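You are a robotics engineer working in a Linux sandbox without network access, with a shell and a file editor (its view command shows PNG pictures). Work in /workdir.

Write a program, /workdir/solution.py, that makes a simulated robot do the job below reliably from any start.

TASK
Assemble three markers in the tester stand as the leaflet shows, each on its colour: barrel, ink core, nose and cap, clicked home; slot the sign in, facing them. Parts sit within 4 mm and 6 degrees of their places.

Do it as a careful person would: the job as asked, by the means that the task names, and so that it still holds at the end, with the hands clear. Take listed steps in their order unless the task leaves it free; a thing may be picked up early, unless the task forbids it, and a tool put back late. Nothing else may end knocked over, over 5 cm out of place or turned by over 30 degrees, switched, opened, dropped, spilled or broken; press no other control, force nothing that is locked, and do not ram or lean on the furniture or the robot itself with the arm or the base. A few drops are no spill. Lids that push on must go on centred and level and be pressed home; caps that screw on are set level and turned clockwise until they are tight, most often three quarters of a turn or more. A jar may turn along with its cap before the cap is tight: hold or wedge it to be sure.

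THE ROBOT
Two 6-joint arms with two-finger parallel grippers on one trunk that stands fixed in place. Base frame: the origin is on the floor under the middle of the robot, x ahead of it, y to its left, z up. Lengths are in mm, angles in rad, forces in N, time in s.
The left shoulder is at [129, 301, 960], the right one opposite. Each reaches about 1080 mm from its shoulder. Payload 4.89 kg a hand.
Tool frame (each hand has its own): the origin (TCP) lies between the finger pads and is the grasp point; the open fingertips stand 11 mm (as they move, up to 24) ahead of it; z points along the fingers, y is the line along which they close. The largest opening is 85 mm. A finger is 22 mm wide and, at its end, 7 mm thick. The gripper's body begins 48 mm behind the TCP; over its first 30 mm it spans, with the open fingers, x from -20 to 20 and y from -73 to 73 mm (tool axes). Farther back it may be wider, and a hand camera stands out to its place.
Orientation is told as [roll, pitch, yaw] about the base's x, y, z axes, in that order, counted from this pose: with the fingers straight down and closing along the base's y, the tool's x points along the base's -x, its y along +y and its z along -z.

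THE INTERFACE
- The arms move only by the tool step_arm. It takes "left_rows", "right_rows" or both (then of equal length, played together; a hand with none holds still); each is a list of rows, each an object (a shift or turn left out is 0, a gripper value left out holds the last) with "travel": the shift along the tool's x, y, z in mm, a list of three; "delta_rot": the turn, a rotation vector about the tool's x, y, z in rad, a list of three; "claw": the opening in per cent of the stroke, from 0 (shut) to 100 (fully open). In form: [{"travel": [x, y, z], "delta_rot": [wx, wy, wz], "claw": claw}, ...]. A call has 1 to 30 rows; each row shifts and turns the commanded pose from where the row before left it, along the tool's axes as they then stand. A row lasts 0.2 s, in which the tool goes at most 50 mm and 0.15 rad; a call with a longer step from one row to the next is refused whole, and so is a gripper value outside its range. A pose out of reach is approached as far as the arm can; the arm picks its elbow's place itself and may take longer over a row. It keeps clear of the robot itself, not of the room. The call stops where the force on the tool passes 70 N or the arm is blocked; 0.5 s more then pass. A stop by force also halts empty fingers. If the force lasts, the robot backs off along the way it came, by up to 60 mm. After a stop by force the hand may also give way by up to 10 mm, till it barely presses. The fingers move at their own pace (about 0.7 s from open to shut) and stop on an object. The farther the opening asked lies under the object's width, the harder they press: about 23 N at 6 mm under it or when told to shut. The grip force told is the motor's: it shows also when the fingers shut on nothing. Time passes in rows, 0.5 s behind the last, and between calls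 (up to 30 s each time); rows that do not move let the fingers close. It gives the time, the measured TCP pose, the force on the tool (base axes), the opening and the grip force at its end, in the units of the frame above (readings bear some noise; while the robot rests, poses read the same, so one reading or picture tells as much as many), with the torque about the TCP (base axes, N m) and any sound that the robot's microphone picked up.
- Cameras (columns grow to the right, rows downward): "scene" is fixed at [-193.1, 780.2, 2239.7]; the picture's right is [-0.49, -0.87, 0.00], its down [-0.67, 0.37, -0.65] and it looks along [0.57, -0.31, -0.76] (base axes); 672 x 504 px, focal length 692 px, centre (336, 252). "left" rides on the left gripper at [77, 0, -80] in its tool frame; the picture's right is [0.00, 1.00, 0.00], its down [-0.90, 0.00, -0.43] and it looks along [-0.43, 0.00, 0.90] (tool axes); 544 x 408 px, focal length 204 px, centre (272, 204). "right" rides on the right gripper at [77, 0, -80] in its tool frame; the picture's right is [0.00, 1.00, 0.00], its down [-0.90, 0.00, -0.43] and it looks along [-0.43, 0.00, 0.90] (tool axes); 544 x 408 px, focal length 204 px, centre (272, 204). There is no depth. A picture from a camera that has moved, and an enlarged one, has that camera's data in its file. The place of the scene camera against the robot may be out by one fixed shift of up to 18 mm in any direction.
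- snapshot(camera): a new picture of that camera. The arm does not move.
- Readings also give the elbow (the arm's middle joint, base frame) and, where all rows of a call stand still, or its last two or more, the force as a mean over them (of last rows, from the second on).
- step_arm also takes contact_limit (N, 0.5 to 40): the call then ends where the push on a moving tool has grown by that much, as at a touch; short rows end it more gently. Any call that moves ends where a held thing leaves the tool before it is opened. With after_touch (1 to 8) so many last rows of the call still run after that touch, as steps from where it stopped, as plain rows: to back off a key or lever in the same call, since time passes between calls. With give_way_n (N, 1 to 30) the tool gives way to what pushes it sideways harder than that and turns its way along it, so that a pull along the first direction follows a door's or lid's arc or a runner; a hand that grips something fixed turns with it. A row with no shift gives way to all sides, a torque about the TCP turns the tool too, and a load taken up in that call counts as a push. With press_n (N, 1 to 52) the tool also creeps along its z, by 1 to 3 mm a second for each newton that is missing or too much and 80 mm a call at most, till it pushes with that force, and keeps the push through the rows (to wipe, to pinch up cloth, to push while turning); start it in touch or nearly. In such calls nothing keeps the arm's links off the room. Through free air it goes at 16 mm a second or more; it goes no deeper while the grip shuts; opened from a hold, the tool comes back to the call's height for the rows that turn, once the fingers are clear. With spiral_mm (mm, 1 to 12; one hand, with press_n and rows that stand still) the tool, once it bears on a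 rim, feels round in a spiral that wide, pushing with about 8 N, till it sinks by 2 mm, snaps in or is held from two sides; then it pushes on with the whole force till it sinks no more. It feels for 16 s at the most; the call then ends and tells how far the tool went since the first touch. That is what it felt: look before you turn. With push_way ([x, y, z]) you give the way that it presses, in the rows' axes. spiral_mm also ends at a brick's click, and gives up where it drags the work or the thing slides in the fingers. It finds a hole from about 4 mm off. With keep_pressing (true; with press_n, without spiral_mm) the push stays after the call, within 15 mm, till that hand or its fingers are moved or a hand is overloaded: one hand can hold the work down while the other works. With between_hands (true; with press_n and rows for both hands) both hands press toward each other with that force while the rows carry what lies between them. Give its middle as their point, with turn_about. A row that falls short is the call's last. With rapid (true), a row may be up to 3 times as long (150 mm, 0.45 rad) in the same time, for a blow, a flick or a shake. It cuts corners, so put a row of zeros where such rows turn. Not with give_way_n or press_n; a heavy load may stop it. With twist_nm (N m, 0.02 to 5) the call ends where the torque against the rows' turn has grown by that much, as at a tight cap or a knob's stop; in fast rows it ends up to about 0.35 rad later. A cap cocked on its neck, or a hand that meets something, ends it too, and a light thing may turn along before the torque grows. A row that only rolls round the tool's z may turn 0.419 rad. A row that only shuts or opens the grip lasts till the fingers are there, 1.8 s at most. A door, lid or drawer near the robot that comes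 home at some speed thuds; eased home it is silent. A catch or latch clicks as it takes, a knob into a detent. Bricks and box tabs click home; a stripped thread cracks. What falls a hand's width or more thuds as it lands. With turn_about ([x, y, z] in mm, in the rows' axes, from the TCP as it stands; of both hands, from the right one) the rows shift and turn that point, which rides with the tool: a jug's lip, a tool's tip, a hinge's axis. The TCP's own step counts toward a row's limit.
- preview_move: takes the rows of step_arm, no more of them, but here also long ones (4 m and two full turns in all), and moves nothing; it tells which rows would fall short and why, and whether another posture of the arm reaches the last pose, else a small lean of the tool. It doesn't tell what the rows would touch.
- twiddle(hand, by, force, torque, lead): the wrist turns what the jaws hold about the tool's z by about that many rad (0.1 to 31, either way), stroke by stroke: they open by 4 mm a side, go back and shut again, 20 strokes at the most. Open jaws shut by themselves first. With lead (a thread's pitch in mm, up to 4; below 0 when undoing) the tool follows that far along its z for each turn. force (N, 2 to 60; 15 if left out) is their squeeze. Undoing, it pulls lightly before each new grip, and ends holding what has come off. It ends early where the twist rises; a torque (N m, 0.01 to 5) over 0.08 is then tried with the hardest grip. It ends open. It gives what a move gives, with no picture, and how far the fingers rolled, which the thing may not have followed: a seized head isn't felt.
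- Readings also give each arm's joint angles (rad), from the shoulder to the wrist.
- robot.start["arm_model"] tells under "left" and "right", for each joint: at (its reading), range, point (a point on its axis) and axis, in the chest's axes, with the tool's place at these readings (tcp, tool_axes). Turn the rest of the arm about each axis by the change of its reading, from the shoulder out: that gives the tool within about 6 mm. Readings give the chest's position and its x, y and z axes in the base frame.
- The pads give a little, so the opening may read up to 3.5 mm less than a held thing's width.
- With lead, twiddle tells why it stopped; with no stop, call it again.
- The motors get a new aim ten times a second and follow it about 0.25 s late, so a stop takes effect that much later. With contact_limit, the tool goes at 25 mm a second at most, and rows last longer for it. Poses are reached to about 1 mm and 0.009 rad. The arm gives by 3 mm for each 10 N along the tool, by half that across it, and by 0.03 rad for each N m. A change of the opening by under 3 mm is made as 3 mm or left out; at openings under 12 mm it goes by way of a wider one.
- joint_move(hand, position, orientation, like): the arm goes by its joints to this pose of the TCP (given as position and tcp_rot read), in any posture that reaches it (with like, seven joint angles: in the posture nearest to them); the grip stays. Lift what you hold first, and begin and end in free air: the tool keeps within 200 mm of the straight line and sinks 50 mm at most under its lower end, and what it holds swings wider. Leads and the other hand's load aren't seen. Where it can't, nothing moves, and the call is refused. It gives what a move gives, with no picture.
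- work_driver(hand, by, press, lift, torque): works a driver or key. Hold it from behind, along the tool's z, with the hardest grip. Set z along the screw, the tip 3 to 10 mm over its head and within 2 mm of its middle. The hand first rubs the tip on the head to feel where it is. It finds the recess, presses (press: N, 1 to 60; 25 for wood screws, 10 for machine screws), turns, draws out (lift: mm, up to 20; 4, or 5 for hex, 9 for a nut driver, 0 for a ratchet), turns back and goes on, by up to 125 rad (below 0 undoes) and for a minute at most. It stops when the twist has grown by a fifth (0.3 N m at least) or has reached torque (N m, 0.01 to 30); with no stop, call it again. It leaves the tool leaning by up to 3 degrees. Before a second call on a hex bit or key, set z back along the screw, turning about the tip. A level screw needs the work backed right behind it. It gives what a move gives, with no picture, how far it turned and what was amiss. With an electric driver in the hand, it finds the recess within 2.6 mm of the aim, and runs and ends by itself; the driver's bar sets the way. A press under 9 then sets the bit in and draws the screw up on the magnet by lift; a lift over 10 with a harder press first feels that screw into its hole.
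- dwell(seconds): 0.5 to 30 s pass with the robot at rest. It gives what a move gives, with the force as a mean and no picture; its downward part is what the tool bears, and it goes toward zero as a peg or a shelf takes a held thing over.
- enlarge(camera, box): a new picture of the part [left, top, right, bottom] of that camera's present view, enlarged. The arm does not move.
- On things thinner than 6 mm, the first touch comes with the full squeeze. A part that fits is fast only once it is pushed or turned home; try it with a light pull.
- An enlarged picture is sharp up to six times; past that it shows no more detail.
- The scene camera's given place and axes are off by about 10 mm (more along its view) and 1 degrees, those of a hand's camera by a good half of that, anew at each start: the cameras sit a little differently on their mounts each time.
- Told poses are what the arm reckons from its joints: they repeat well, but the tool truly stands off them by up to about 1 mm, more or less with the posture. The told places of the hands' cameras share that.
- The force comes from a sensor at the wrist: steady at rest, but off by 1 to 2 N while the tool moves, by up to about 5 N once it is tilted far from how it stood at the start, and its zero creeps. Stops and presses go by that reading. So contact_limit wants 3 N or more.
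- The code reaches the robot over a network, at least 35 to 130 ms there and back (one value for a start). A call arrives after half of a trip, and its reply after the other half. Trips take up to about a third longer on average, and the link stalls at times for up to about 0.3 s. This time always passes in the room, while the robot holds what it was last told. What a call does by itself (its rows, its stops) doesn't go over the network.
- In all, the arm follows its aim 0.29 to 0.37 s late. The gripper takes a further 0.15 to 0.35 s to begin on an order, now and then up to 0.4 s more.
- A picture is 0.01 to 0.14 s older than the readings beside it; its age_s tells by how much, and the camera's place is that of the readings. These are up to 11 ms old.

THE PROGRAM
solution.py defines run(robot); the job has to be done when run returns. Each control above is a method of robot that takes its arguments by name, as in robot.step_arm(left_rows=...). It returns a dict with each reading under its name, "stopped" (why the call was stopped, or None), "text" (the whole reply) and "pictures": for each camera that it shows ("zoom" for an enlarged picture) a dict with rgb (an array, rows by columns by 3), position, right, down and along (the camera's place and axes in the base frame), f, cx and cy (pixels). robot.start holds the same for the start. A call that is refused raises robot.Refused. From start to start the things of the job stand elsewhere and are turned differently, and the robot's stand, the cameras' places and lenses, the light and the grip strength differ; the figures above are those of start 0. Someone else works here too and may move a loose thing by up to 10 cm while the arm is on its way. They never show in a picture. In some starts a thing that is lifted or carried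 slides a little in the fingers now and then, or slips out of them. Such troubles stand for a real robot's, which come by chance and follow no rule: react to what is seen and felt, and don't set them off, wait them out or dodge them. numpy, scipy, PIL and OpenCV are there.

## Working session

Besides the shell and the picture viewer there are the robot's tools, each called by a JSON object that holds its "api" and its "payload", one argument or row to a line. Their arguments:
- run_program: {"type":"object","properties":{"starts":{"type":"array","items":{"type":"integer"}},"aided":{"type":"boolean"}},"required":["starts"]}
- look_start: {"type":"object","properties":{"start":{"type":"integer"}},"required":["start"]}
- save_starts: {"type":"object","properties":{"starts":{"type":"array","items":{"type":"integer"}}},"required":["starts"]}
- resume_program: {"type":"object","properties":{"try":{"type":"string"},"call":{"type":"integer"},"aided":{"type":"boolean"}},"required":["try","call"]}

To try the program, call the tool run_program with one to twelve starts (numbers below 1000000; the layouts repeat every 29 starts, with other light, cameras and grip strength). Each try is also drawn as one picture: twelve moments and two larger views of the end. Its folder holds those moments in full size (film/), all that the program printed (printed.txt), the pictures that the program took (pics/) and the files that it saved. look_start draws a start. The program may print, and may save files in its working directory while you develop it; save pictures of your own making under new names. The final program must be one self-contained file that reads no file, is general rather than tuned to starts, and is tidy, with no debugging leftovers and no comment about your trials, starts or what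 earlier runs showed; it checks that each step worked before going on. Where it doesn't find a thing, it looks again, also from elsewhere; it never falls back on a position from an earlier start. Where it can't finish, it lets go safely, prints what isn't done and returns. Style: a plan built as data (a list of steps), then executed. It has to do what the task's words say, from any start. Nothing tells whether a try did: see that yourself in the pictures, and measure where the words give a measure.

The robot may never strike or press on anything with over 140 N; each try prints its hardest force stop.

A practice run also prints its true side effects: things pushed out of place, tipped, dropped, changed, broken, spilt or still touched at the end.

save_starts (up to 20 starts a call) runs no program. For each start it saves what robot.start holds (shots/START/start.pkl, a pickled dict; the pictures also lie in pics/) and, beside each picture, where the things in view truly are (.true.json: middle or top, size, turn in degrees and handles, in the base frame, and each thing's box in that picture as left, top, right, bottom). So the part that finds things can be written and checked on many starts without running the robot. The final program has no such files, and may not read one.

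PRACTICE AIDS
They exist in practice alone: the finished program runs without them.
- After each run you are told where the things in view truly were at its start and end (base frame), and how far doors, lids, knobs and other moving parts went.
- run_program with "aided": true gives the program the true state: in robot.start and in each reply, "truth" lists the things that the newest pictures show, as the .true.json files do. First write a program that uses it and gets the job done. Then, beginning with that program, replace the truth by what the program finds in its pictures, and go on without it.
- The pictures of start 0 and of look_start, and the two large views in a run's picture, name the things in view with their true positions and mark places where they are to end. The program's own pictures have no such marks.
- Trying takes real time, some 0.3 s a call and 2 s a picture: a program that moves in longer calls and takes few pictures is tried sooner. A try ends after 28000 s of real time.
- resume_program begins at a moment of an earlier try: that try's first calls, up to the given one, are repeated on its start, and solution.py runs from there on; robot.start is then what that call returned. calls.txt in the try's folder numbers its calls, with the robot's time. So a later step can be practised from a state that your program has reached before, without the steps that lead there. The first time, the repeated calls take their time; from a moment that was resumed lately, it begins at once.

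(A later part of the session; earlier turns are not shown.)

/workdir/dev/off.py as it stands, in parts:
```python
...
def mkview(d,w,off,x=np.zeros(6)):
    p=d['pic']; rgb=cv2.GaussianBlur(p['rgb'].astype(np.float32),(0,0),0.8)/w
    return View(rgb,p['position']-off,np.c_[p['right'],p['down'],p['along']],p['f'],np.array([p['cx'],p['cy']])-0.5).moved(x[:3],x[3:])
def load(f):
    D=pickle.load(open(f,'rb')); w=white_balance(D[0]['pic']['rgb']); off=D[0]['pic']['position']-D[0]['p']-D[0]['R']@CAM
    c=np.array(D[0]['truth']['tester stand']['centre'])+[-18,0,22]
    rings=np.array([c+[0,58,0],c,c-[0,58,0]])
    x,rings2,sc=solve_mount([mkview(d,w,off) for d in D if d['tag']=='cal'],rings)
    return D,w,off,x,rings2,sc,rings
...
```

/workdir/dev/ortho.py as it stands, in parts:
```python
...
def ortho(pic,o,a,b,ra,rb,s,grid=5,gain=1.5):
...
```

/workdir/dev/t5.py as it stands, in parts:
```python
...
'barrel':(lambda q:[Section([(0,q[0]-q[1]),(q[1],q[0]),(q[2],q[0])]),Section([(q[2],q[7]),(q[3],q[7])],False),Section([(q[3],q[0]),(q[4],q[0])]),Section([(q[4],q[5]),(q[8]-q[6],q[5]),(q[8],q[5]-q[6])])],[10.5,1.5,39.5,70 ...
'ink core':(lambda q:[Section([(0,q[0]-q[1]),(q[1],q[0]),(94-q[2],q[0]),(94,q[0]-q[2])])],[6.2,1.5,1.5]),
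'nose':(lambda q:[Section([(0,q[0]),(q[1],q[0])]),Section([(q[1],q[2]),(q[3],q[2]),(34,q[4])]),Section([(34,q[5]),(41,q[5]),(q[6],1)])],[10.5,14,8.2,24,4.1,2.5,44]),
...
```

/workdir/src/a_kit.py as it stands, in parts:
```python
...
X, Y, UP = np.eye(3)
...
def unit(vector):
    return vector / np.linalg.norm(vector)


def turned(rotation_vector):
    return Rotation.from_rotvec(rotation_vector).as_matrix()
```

View /workdir/v/a.png

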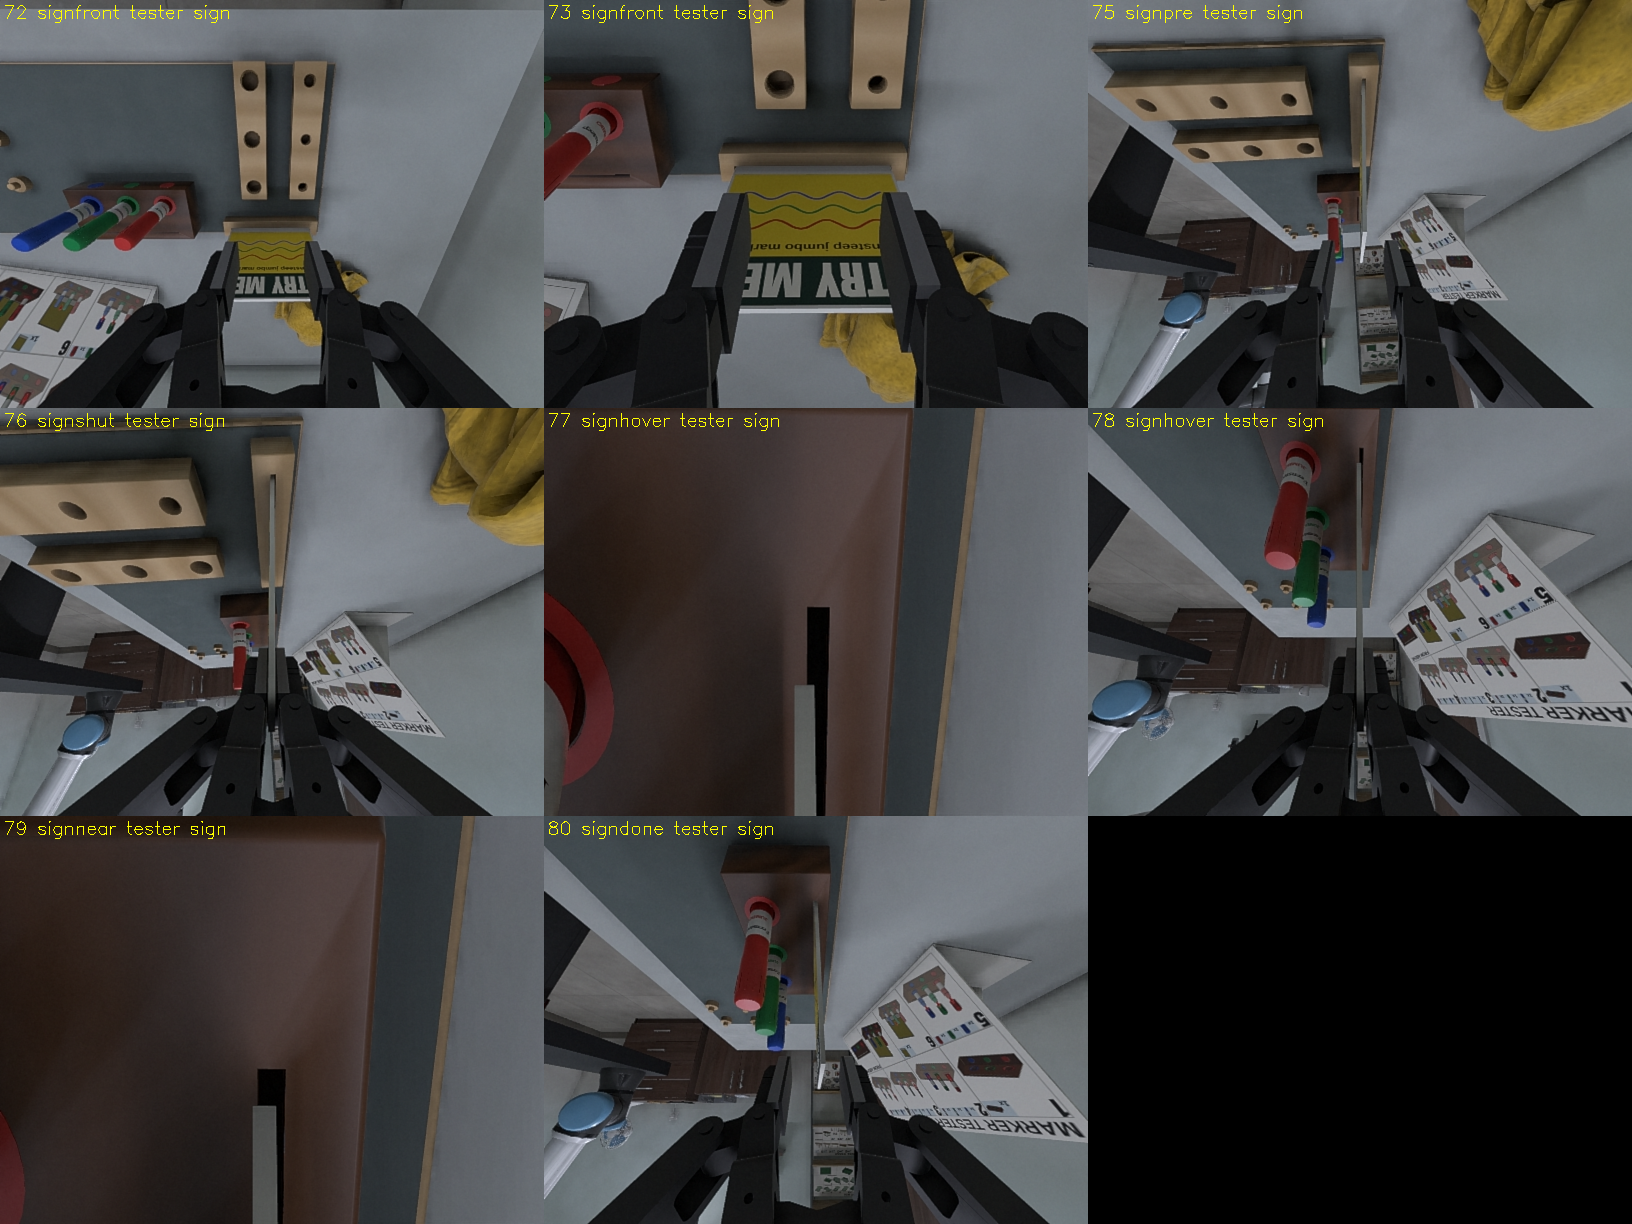

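```bash
cd /workdir && cat > dev/t6.py <<'E'
exec(open('dev/off.py').read().split("if __name__")[0])
R0=np.diag([-1.,1.,-1.])
def ori(roll=0,pitch=0,yaw=0): return Rotation.from_euler('xyz',[roll,pitch,yaw]).as_matrix()@R0
def stretch(p,R):
    w=np.array(p)-242*R[:,2]-[60,420,960]; h=np.arctan2(w[1],w[0])+np.arcsin(134/np.hypot(*w[:2])); n=np.array([-np.sin(h),np.cos(h),0])
    return np.linalg.norm(w+134*n-100*unit(np.cross(R[:,2],n)))
st=pickle.load(open('shots/28/start.pkl','rb')); q=st['left_joint angles'][3]
print(stretch(st['left_position'],ori(*st['left_tcp_rot'])),np.sqrt(425**2+392.2**2+2*425*392.2*np.cos(q)))
Ry=turned([0,-np.radians(4),0])
for dx,dy in [(0,0),(0,50),(50,0),(0,-50),(50,-50),(50,50)]:
  print(dx,dy)
  for yaw in (-1,1):
   for oy,hz in [(25,170),(50,150),(0,165)]:
    row=[]
    for t in (-0.3,0,0.2,0.4,0.6):
        R=turned([-t,0,0])@ori(0,0,yaw*np.pi/2)   # t>0: wrist toward +y
        foot=np.array([902+dx,527+dy,753]); a=stretch(foot+Ry@[0,oy,hz+50],Ry@R); b=stretch([896+dx,300+dy+oy,793+hz+6],R)
        row.append('%.1f: %3.0f/%3.0f'%(t,a,b))
    if yaw==-1: print('  ',oy,hz,row)
# face
from ortho import ortho
D,w,off,x,r,sc,r0=load('runs/011_start9/data.pkl'); d=D[73]; v=mkview(d,w,off,x)
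pic=dict(rgb=v.rgb,position=v.eye,right=v.axes[:,0],down=v.axes[:,1],along=v.axes[:,2],f=v.focal,cx=v.centre[0]+.5,cy=v.centre[1]+.5)
e=r[1]-r0[1]
im=ortho(pic,np.array([902.4-1.4,527,753])+e+[0.5,0,-0.5],[0,-1,0],Ry@UP,(-90,90),(0,200),5,grid=10)
cv2.imwrite('v/a.png',im[...,::-1])
E
python dev/t6.py
```

```text
459.93882347212883 460.06334048060387
0 0
   25 170 ['-0.3: 739/780', '0.0: 752/773', '0.2: 761/768', '0.4: 772/764', '0.6: 785/761']
   50 150 ['-0.3: 737/769', '0.0: 751/764', '0.2: 762/761', '0.4: 775/758', '0.6: 789/757']
   0 165 ['-0.3: 737/784', '0.0: 747/774', '0.2: 755/768', '0.4: 764/762', '0.6: 776/758']
0 50
   25 170 ['-0.3: 744/772', '0.0: 761/769', '0.2: 773/767', '0.4: 787/766', '0.6: 803/766']
   50 150 ['-0.3: 743/762', '0.0: 761/761', '0.2: 776/761', '0.4: 791/762', '0.6: 808/764']
   0 165 ['-0.3: 740/774', '0.0: 754/769', '0.2: 766/765', '0.4: 778/763', '0.6: 792/762']
50 0
   25 170 ['-0.3: 787/827', '0.0: 799/820', '0.2: 808/816', '0.4: 818/812', '0.6: 830/809']
   50 150 ['-0.3: 785/817', '0.0: 798/812', '0.2: 809/809', '0.4: 821/807', '0.6: 834/806']
   0 165 ['-0.3: 785/831', '0.0: 794/822', '0.2: 802/816', '0.4: 811/810', '0.6: 821/806']
0 -50
   25 170 ['-0.3: 737/791', '0.0: 745/779', '0.2: 752/772', '0.4: 760/764', '0.6: 769/758']
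   50 150 ['-0.3: 733/780', '0.0: 743/769', '0.2: 751/763', '0.4: 761/758', '0.6: 772/753']
   0 165 ['-0.3: 736/797', '0.0: 742/782', '0.2: 747/773', '0.4: 753/764', '0.6: 761/757']
50 -50
   25 170 ['-0.3: 786/838', '0.0: 793/827', '0.2: 799/819', '0.4: 806/812', '0.6: 815/806']
   50 150 ['-0.3: 782/827', '0.0: 791/817', '0.2: 799/811', '0.4: 808/806', '0.6: 818/802']
   0 165 ['-0.3: 785/843', '0.0: 790/829', '0.2: 794/821', '0.4: 800/812', '0.6: 808/805']
50 50
   25 170 ['-0.3: 792/819', '0.0: 808/817', '0.2: 820/815', '0.4: 833/814', '0.6: 847/814']
   50 150 ['-0.3: 791/811', '0.0: 808/810', '0.2: 822/810', '0.4: 836/810', '0.6: 853/812']
   0 165 ['-0.3: 788/822', '0.0: 802/817', '0.2: 812/813', '0.4: 824/811', '0.6: 837/810']
```

View /workdir/v/a.png

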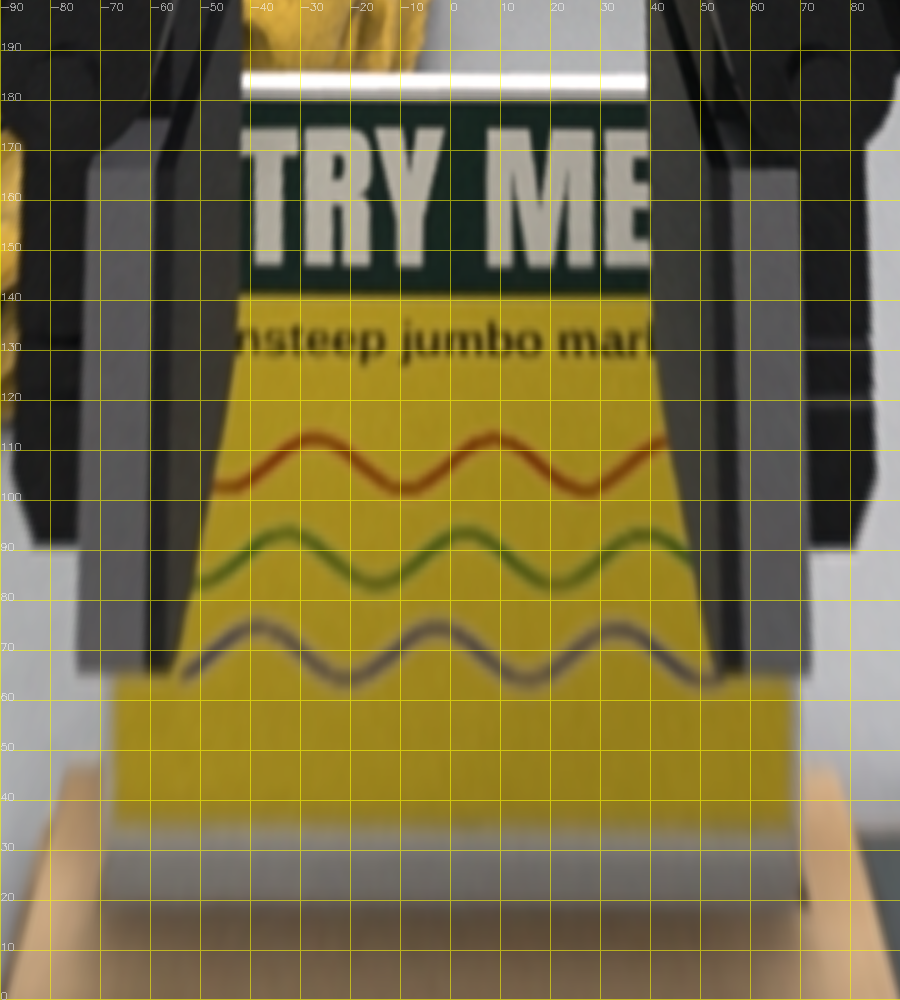

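```bash
cd /workdir && cat > src/a_kit.py <<'E'
"""Assemble three markers in the tester stand and slot the sign in behind them.

The left hand does the work, guided by its own camera, the wrist force and the
microphone. Lengths are in mm, angles in rad and forces in N.
"""
from collections import namedtuple
from itertools import product

import cv2
import numpy as np
from scipy.ndimage import gaussian_filter1d, map_coordinates
from scipy.optimize import least_squares
from scipy.spatial.transform import Rotation

# ------------------------------------------------------------------ geometry

X, Y, UP = np.eye(3)
FINGERS_DOWN = np.diag([-1.0, 1.0, -1.0])


def unit(vector):
    return vector / np.linalg.norm(vector)


def turned(rotation_vector):
    return Rotation.from_rotvec(rotation_vector).as_matrix()


def turn_between(start, end):
    """The rotation vector that takes one frame to another, in the first frame's axes."""
    return Rotation.from_matrix(start.T @ end).as_rotvec()


def frame_of(z, y):
    """The frame with this z axis whose y axis comes nearest to the given one."""
    x = unit(np.cross(y, z))
    return np.c_[x, np.cross(unit(z), x), unit(z)]


class Pose(namedtuple('Pose', 'origin frame')):
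    """A place and three axes; a @ b is the pose b, given in the axes of a."""

    def __matmul__(self, other):
        return Pose(self.at(other.origin), self.frame @ other.frame)

    def at(self, points):
        return self.origin + np.asarray(points) @ self.frame.T

    def local(self, points):
        return (points - self.origin) @ self.frame

    def inverse(self):
        return Pose(self.local(np.zeros(3)), self.frame.T)

    def shifted(self, shift):
        return Pose(self.origin + shift, self.frame)


def offset(x=0.0, y=0.0, z=0.0, turn=(0, 0, 0)):
    return Pose(np.array([x, y, z], float), turned(turn))


# ------------------------------------------------------------------ the kit

# A shape is a list of convex sections, given by their corners in the thing's own axes.
Section = namedtuple('Section', 'corners coloured')


def round_section(*outline, coloured=True):
    """A body of revolution from (height, radius) pairs."""
    angles = np.linspace(0, 2 * np.pi, 48, endpoint=False)
    return Section(np.array([(r * np.cos(a), r * np.sin(a), h) for h, r in outline for a in angles]),
                   coloured)


def box_section(xs, ys, zs):
    return Section(np.array(list(product(xs, ys, zs)), float), True)


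def cut(shape, low):
    """What is left of a shape above a height."""
    return [Section(np.maximum(corners, [-np.inf, -np.inf, low]), coloured)
            for corners, coloured in shape if corners[:, 2].max() > low]


COLOURS = ('red', 'green', 'blue')

# From the part's foot:  hidden, what its rack covers; tips, where the fingertips end on it;
#                        ledge, where fingertips can push on it.
# From the stand's top:  stored, its foot in the kit; entry, where the foot meets its place;
#                        seat, where the foot ends.
# click is the push that snaps it home.
Part = namedtuple('Part', 'name shape length width hidden tips stored entry seat click ledge',
                  defaults=(0, 0))

BARREL = Part('barrel',
              [round_section((0, 8.9), (1.6, 10.45), (39.4, 10.45)),
               round_section((39.4, 10.47), (69.6, 10.47), coloured=False),
               round_section((69.6, 10.45), (77.5, 10.45)),
               round_section((77.5, 8.55), (84.7, 8.55), (86, 7.25))],
              length=86, width=21, hidden=19, tips=58, stored=-39.6, entry=0, seat=-30)
CORE = Part('ink core',
            [round_section((0, 4.55), (1.55, 6.1), (92.45, 6.1), (94, 4.55))],
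            length=94, width=12.4, hidden=19, tips=76, stored=-40.2, entry=56, seat=-26)
NOSE = Part('nose',
            [round_section((0, 10.45), (14, 10.45)),
             round_section((14, 8.15), (24, 8.15), (34, 4.2)),
             round_section((34, 2.45), (41, 2.45), (43.7, 1))],
            length=44, width=21, hidden=0, tips=3, stored=-32.6, entry=68, seat=48,
            click=22, ledge=14)
CAP = Part('cap',
           [round_section((0, 10.85), (36, 10.9), (40.5, 10.35), (42, 9.1))],
           length=42, width=22.2, hidden=0, tips=16, stored=-32.6, entry=92, seat=62,
           click=20, ledge=42)
PARTS = (BARREL, CORE, NOSE, CAP)

# The stand's axes start in its middle ring: x towards the slot, y along the row of rings.
RING_OUTER, RING_INNER, RING_PITCH = 17.1, 12.05, 58
RING = [round_section((0, RING_OUTER)), round_section((0.01, RING_INNER), coloured=False)]
SLOT_BEHIND, SLOT_LENGTH, SLOT_WIDTH, SLOT_DEPTH = 51.2, 141, 3.5, 30
SLOT = [box_section((-SLOT_WIDTH / 2, SLOT_WIDTH / 2), (-SLOT_LENGTH, 0), (0,))]

# The sign's axes start at the left end of its foot: x out of its back, z up its edge.
SIGN_WIDTH, SIGN_HEIGHT, SIGN_THICKNESS, SIGN_STORED = 140, 182, 2.8, -40.3
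SIGN = [box_section((-SIGN_THICKNESS / 2, SIGN_THICKNESS / 2), (-SIGN_WIDTH, 0), (0, SIGN_HEIGHT))]
SIGN_PANEL = [box_section((-SIGN_THICKNESS / 2,), (2 - SIGN_WIDTH, -2), (35, 141))]


def station(parts):
    """The shape of one place in the stand with these parts in it."""
    return RING + cut([Section(corners + part.seat * UP, coloured)
                       for part in parts for corners, coloured in part.shape], 0.02)


E
cat > src/b_vision.py <<'E'
# ------------------------------------------------------------------ seeing

# How purely a pixel shows each colour, and the level from which it counts as that colour.
TINTS = {
    'red': (lambda r, g, b: (r - g - 0.8 * np.abs(g - b)) / (r + 10), 0.3),
    'green': (lambda r, g, b: (g - np.maximum(r, 0.7 * b + 0.3 * r)) / (g + 10), 0.17),
    'blue': (lambda r, g, b: (b - 0.75 * g - 0.25 * r) / (b + 10), 0.25),
    'yellow': (lambda r, g, b: (g - b - np.abs(r - 1.15 * g)) / (g + 10), 0.35),
    'white': (lambda r, g, b: (np.minimum(g, b) - np.maximum(r - g, 0)) / 100, 0.6),
    'black': (lambda r, g, b: 1 - r / 60, 0.6),
}


def colour_cast(rgb):
    """The colour cast of a picture, from its grey surfaces."""
    rgb = rgb.astype(np.float32)
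    level = rgb.mean(2)
    grey = (level > 40) & (level < 235) & (np.ptp(rgb, axis=2) < 0.3 * level)
    return np.median(rgb[grey] / level[grey][:, None], axis=0) if grey.any() else np.ones(3)


class View:
    """A picture with its camera, whose axes are the picture's right, down and along."""

    def __init__(self, rgb, camera, focal, centre):
        self.rgb, self.camera, self.focal, self.centre = rgb, camera, focal, centre
        self.size = rgb.shape[:2]
        self.tints, self.labelled = {}, {}

    def project(self, points):
        local = self.camera.local(points)
        return self.centre + self.focal * local[..., :2] / np.maximum(local[..., 2:], 1)

    def at_height(self, pixels, height):
        """Where the rays through these pixels meet a level plane."""
        eye, axes = self.camera
        flat = (pixels - self.centre) / self.focal
        rays = np.concatenate([flat, np.ones_like(flat[..., :1])], -1) @ axes.T
        return eye + rays * (height - eye[2]) / np.minimum(rays[..., 2:], -0.05)

    def pixels_per_mm(self, point):
        return self.focal / max(self.camera.local(point)[2], 1)

    def within(self, pixels, margin=0):
        return ((pixels >= margin) & (pixels <= np.array(self.size[::-1]) - 1 - margin)).all(-1)

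    def tint(self, colour):
        if colour not in self.tints:
            self.tints[colour] = TINTS[colour][0](*np.moveaxis(self.rgb, 2, 0))
        return self.tints[colour]

    def patches(self, colour):
        """The connected patches of a colour: their label picture, areas and middles."""
        if colour not in self.labelled:
            mask = (self.tint(colour) > TINTS[colour][1]).astype(np.uint8)
            _, labels, stats, middles = cv2.connectedComponentsWithStats(mask, connectivity=4)
            self.labelled[colour] = labels, stats[:, cv2.CC_STAT_AREA], middles
        return self.labelled[colour]

    def edges(self, colour, pixels, normals, span):
        """How far along each normal the colour ends, and whether it was seen to end."""
        steps = np.arange(-span - 2, span + 2.01, 0.5)
        spots = pixels[:, None] + steps[:, None] * normals[:, None]
        tint, *rgb = (map_coordinates(plane, [spots[..., 1], spots[..., 0]], order=1, mode='nearest')
                      for plane in (self.tint(colour), *np.moveaxis(self.rgb, 2, 0)))
        fall = np.maximum(-gaussian_filter1d(tint, 2.5, order=1, mode='nearest'), 0)
        strength = fall ** 2 * (np.gradient(rgb, axis=2) ** 2).sum(0)
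        peak = steps[strength.argmax(1)]
        weight = strength * (np.abs(steps - peak[:, None]) <= 1.5) + 1e-12
        seen = (fall.max(1) > 0.012) & (np.abs(peak) <= span)
        return (weight * steps).sum(1) / weight.sum(1), seen


def paint(view, shape, pose):
    """The mask of a shape's coloured surface, and the rim of each section in space."""
    eye_height = pose.local(view.camera.origin)[2]
    mask, rims = np.zeros(view.size, np.uint8), []
    for corners, coloured in sorted(shape, key=lambda s: -abs(s.corners[:, 2].mean() - eye_height)):
        points = pose.at(corners)
        pixels = np.clip(view.project(points), -20000, 20000).astype(np.float32)
        hull = cv2.convexHull(pixels, returnPoints=False)[:, 0]
        cv2.fillConvexPoly(mask, np.int32(np.round(pixels[hull] * 16)), int(coloured), shift=4)
        rims.append(points[hull])
    return mask, rims


def border(view, shape, pose):
    """Points in space at which a shape's colour ends, with outward normals in the picture."""
    mask, rims = paint(view, shape, pose)
    points, normals = [], []
    for rim in rims:
        rim = np.vstack([rim, rim[:1]])
        lengths = np.linalg.norm(np.diff(rim, axis=0), axis=1)
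        run = np.r_[0, np.cumsum(lengths)]
        pitch = 2.5 / view.pixels_per_mm(rim.mean(0))
        marks = np.arange(pitch / 2, run[-1] - pitch / 2, pitch)
        before, here, after = (np.stack([np.interp(marks + lead * pitch, run, c) for c in rim.T], 1)
                               for lead in (-0.4, 0, 0.4))
        tangents = view.project(after) - view.project(before)
        points.append(here)
        normals.append(tangents[:, ::-1] * [1, -1] / (np.hypot(*tangents.T)[:, None] + 1e-9))
    points, normals = np.vstack(points), np.vstack(normals)
    pixels = view.project(points)
    inner, outer = (map_coordinates(mask, (pixels + lead * normals).T[::-1], order=0).astype(int)
                    for lead in (-1.5, 1.5))
    keep = (inner != outer) & view.within(pixels, 4)
    return points[keep], (normals * (inner - outer)[:, None])[keep]


def overlap(view, colour, shape, pose):
    """How well a shape explains the colour patches that it touches, from 0 to 1."""
    mask, rims = paint(view, shape, pose)
    if view.within(view.project(np.vstack(rims))).mean() < 0.8:
        return 0.0
    labels, areas, _ = view.patches(colour)
    covered = np.bincount(labels[mask > 0], minlength=len(areas))
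    return covered[1:].sum() / max(covered[0] + areas[1:][covered[1:] > 0].sum(), 1)


def refine(views, colour, shape, start, shift, turn=(0, 0, 0), pivot=(0, 0, 0), using=None,
           spans=(4, 2, 1)):
    """Fit a shape's outline to the colour edges in the views.

    shift and turn (about pivot) are the likely errors of start, in its own axes; using
    picks the outline's points that count; spans are the distances searched, pass by pass.
    Returns the pose and the share of the outline that lies on an edge.
    """
    slack = np.maximum(np.r_[shift, turn], 1e-5)
    pose, change, share = start, np.zeros(6), 0.0
    for span in spans:
        slopes, gaps, total = [], [], 0
        for view in views:
            points, normals = border(view, shape, pose)
            keep = using(pose.local(points)) if using else np.ones(len(points), bool)
            if not keep.any():
                continue
            points, normals, total = points[keep], normals[keep], total + keep.sum()
            scale, pixels = view.pixels_per_mm(points.mean(0)), view.project(points)
            offsets, seen = view.edges(colour, pixels, normals, max(span * scale, 2))
            slope = np.stack([((view.project(points + axis) - pixels) * normals).sum(1)
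                              for axis in start.frame.T], 1) / scale
            levers = (points - pose.at(pivot)) @ start.frame
            slopes.append(np.c_[slope, np.cross(levers, slope)][seen])
            gaps.append(offsets[seen] / scale)
        if sum(map(len, gaps)) < 10:
            return start, 0.0
        slopes, gaps, step = np.vstack(slopes), np.concatenate(gaps), np.zeros(6)
        for width in np.geomspace(2 * span, span / 4, 7):
            weight = 400 / len(gaps) / (1 + ((gaps - slopes @ step) / width) ** 2) ** 2
            step = np.linalg.solve((slopes.T * weight) @ slopes + np.diag(slack ** -2),
                                   (slopes.T * weight) @ gaps - change / slack ** 2)
        change += step
        pose = start @ offset(*(change[:3] + pivot), turn=change[3:]) @ offset(*np.negative(pivot))
        share = (np.abs(gaps - slopes @ step) < 0.6).sum() / total
    return pose, share


def search(view, colour, shape, height, frames, turn=(0, 0, 0)):
    """The (overlap, pose) pairs of a shape with its origin at this height, the best first."""
    _, areas, middles = view.patches(colour)
    centres = [section.corners.mean(0) for section in shape if section.coloured]
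    found = []
    for area, middle in zip(areas[1:], middles[1:]):
        if area < 20 or area / view.pixels_per_mm(view.at_height(middle, height)) ** 2 < 40:
            continue
        guesses = [Pose(view.at_height(middle, height + (frame @ centre)[2]) - frame @ centre, frame)
                   for frame in frames for centre in centres]
        scores = [overlap(view, colour, shape, guess) for guess in guesses]
        for best in np.argsort(scores)[::-1][:2]:
            if scores[best] > 0.25:
                level = 10 * (np.abs(guesses[best].frame[2]) < 0.7)
                pose, _ = refine([view], colour, shape, guesses[best], level, turn,
                                 np.mean(centres, 0), spans=(8, 4, 2))
                found.append((overlap(view, colour, shape, pose), pose))
    return sorted(found, key=lambda item: -item[0])


def solve_mount(views, stand, places):
    """The camera's error on its mount and the stand's pose, from views of the empty rings.

    Also returns the scatter of the rings' edges round that solution.
    """
    edges = []
    for view, colour in product(views, COLOURS):
        matches = search(view, colour, RING, stand.origin[2], [stand.frame])
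        if matches and matches[0][0] > 0.5:
            ring, _ = refine([view], colour, RING, matches[0][1], (20, 20, 20))
            points, normals = border(view, RING, ring)
            pixels = view.project(points)
            offsets, seen = view.edges(colour, pixels, normals, 3)
            outer = np.linalg.norm(points - ring.origin, axis=1) > (RING_OUTER + RING_INNER) / 2
            edges.append((view, colour, (pixels + offsets[:, None] * normals)[seen], outer[seen]))
    if len(edges) < 2 * len(views):
        return offset(), stand, np.inf

    def poses(x):
        return offset(*x[:3], turn=x[3:6]), stand @ offset(*x[6:9], turn=x[9] * UP)

    def misfit(x):
        error, base = poses(x)
        gaps = []
        for view, colour, pixels, outer in edges:
            centre = base.at(places[colour] * Y)
            true_view = View(view.rgb, view.camera @ error, view.focal, view.centre)
            radii = np.linalg.norm(true_view.at_height(pixels, centre[2]) - centre, axis=1)
            gaps.append(radii - np.where(outer, RING_OUTER + x[10], RING_INNER + x[11]))
        return np.concatenate(gaps)

    fit = least_squares(misfit, np.zeros(12), loss='soft_l1', f_scale=0.2, x_scale='jac')
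    return (*poses(fit.x), np.percentile(np.abs(fit.fun), 95))


E
cat > src/c_hand.py <<'E'
# ------------------------------------------------------------------ the hand

STROKE, TIP_AHEAD, FINGER_HALF_WIDTH = 85, 24, 11
WRIST_BEHIND, WRIST_LINK, WRIST_ASIDE = 242, 100, 134
EASY_STRETCH, FULL_STRETCH = 803, 815


class Trouble(Exception):
    """Something did not go as it should."""


def tip_drop(frame):
    """How far the lowest corner of the nearly shut fingers lies under the tool point."""
    return TIP_AHEAD * abs(frame[2, 2]) + FINGER_HALF_WIDTH * abs(frame[2, 0])


class Hand:
    """One arm with its gripper and camera. Every move starts from the measured pose."""

    def __init__(self, robot, side):
        self.robot, self.side = robot, side
        start = robot.start
        self.snaps = 0
        self.read(start)
        self.shoulder = (np.array(start['chest position'])
                         + np.array(start['arm_model'][side]['point'][0]) @ np.array(start['chest axes']))
        picture = start['pictures'][side]
        self.lens = picture['f'], np.array([picture['cx'], picture['cy']]), picture['rgb'].shape[1::-1]
        self.told_mount = self.pose.inverse() @ self.camera_of(picture)
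        self.mount = self.told_mount
        self.cast = colour_cast(picture['rgb'])

    @staticmethod
    def camera_of(picture):
        return Pose(np.array(picture['position'], float),
                    frame_of(np.array(picture['along'], float), np.array(picture['down'], float)))

    def read(self, reply):
        angles = reply[self.side + '_tcp_rot']
        self.pose = Pose(np.array(reply[self.side + '_position'], float),
                         Rotation.from_euler('xyz', angles).as_matrix() @ FINGERS_DOWN)
        self.opening = reply[self.side + '_grip_width']
        self.snaps += any(line.startswith('heard') and ('snap' in line or 'click' in line)
                          for line in reply['text'].splitlines())

    def play(self, rows, **options):
        """Run the rows; returns whether they ran to their end."""
        for first in range(0, len(rows), 30):
            reply = self.robot.step_arm(**{self.side + '_rows': rows[first:first + 30]}, **options)
            self.read(reply)
            if reply['stopped']:
                return False
        return True

    def stretch(self, pose):
        """How far the wrist lies from the shoulder at this pose of the tool."""
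        wrist = pose.at(-WRIST_BEHIND * UP) - self.shoulder
        heading = (np.arctan2(wrist[1], wrist[0])
                   + np.arcsin(min(WRIST_ASIDE / np.hypot(*wrist[:2]), 1)))
        aside = turned(heading * UP) @ Y
        link = unit(np.cross(pose.frame[:, 2], aside))
        return np.linalg.norm(wrist + WRIST_ASIDE * aside - WRIST_LINK * link)

    def rows_to(self, pose, step, about=offset()):
        """Rows that take the pose `about`, which rides with the tool, straight to its goal."""
        start, end = self.pose @ about, pose @ about
        turn = turn_between(start.frame, end.frame)
        count = int(1 + max(np.linalg.norm(pose.origin - self.pose.origin) / step,
                            np.linalg.norm(turn) / 0.13))
        rows, last = [], self.pose
        for share in np.linspace(0, 1, count + 1)[1:]:
            here = Pose(start.origin + share * (end.origin - start.origin),
                        start.frame @ turned(share * turn)) @ about.inverse()
            rows.append({'travel': last.local(here.origin).tolist(),
                         'delta_rot': turn_between(last.frame, here.frame).tolist()})
            last = here
        return rows

    def move(self, pose, step=40, opening=None):
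        """Go through free air and come to rest."""
        if self.stretch(pose) > FULL_STRETCH:
            raise Trouble('a place that the hand has to go to is out of reach')
        for _ in range(3):
            rows = self.rows_to(pose, step) + [{'travel': [0, 0, 0]}] * 2
            if opening is not None:
                rows[0]['claw'] = 100 * opening / STROKE
            if not self.play(rows):
                raise Trouble('a move was stopped on its way')
            if np.linalg.norm(self.pose.origin - pose.origin) < 3.5:
                return
        raise Trouble('the arm does not get to where it is sent')

    def rise(self, height, step=25):
        """Go straight up to a height, if the hand is under it."""
        if self.pose.origin[2] < height - 2:
            self.move(self.pose.shifted((height - self.pose.origin[2]) * UP), step)

    def settle(self, pose, about=offset(), tolerance=0.3):
        """Move, then trim the place until the pose `about`, riding with the tool, is exact."""
        self.move(pose, step=15)
        for _ in range(6):
            error = pose.at(about.origin) - self.pose.at(about.origin)
            twist = turn_between(self.pose.frame, pose.frame)
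            twist *= np.abs(twist) > 0.006
            if np.hypot(*error[:2]) < tolerance and abs(error[2]) < 0.8 and not twist.any():
                return
            travel = self.pose.frame.T @ error - np.cross(twist, about.origin)
            self.play([{'travel': (0.7 * travel).tolist(), 'delta_rot': (0.7 * twist).tolist()}]
                      + [{'travel': [0, 0, 0]}] * 2)

    def feel(self, pose, limit=4, step=3, about=offset()):
        """Go slowly and stop at a touch; returns whether the way was free."""
        return self.play(self.rows_to(pose, step, about), contact_limit=limit)

    def press(self, force, rows=10):
        """Push straight down."""
        self.play([{'travel': [0, 0, 0]}] * rows, press_n=force,
                  push_way=(self.pose.frame.T @ -UP).tolist())

    def grip(self, opening):
        self.play([{'claw': 100 * opening / STROKE}])

    def look(self, point=None, field=None):
        """A picture; with a point, one enlarged to show `field` mm round it from top to bottom."""
        if point is None:
            picture = self.robot.snapshot(camera=self.side)['pictures'][self.side]
        else:
            focal, centre, size = self.lens
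            local = (self.pose @ self.mount).local(point)
            depth = max(local[2], 30)
            box = np.array(size) * np.clip(field * focal / depth / size[1], 1 / 6, 1)
            corner = np.clip(centre + focal * local[:2] / depth - box / 2, 0, size - box)
            picture = self.robot.enlarge(camera=self.side,
                                         box=[int(v) for v in (*corner, *(corner + box))])['pictures']['zoom']
        self.pose = Pose(self.pose.origin, self.camera_of(picture).frame @ self.told_mount.frame.T)
        rgb = cv2.GaussianBlur(picture['rgb'].astype(np.float32), (0, 0), 0.8) / self.cast
        return View(rgb, self.pose @ self.mount, picture['f'],
                    np.array([picture['cx'], picture['cy']]) - 0.5)

    def aimed(self, point, frame, distance, rise=0.0):
        """The tool pose that puts a point this far before the camera, `rise` over its axis."""
        ray = self.mount.at(distance * unit(np.array([0, -rise, 1])))
        return Pose(point - frame @ ray, frame)


E
```

```text
(no output)
```

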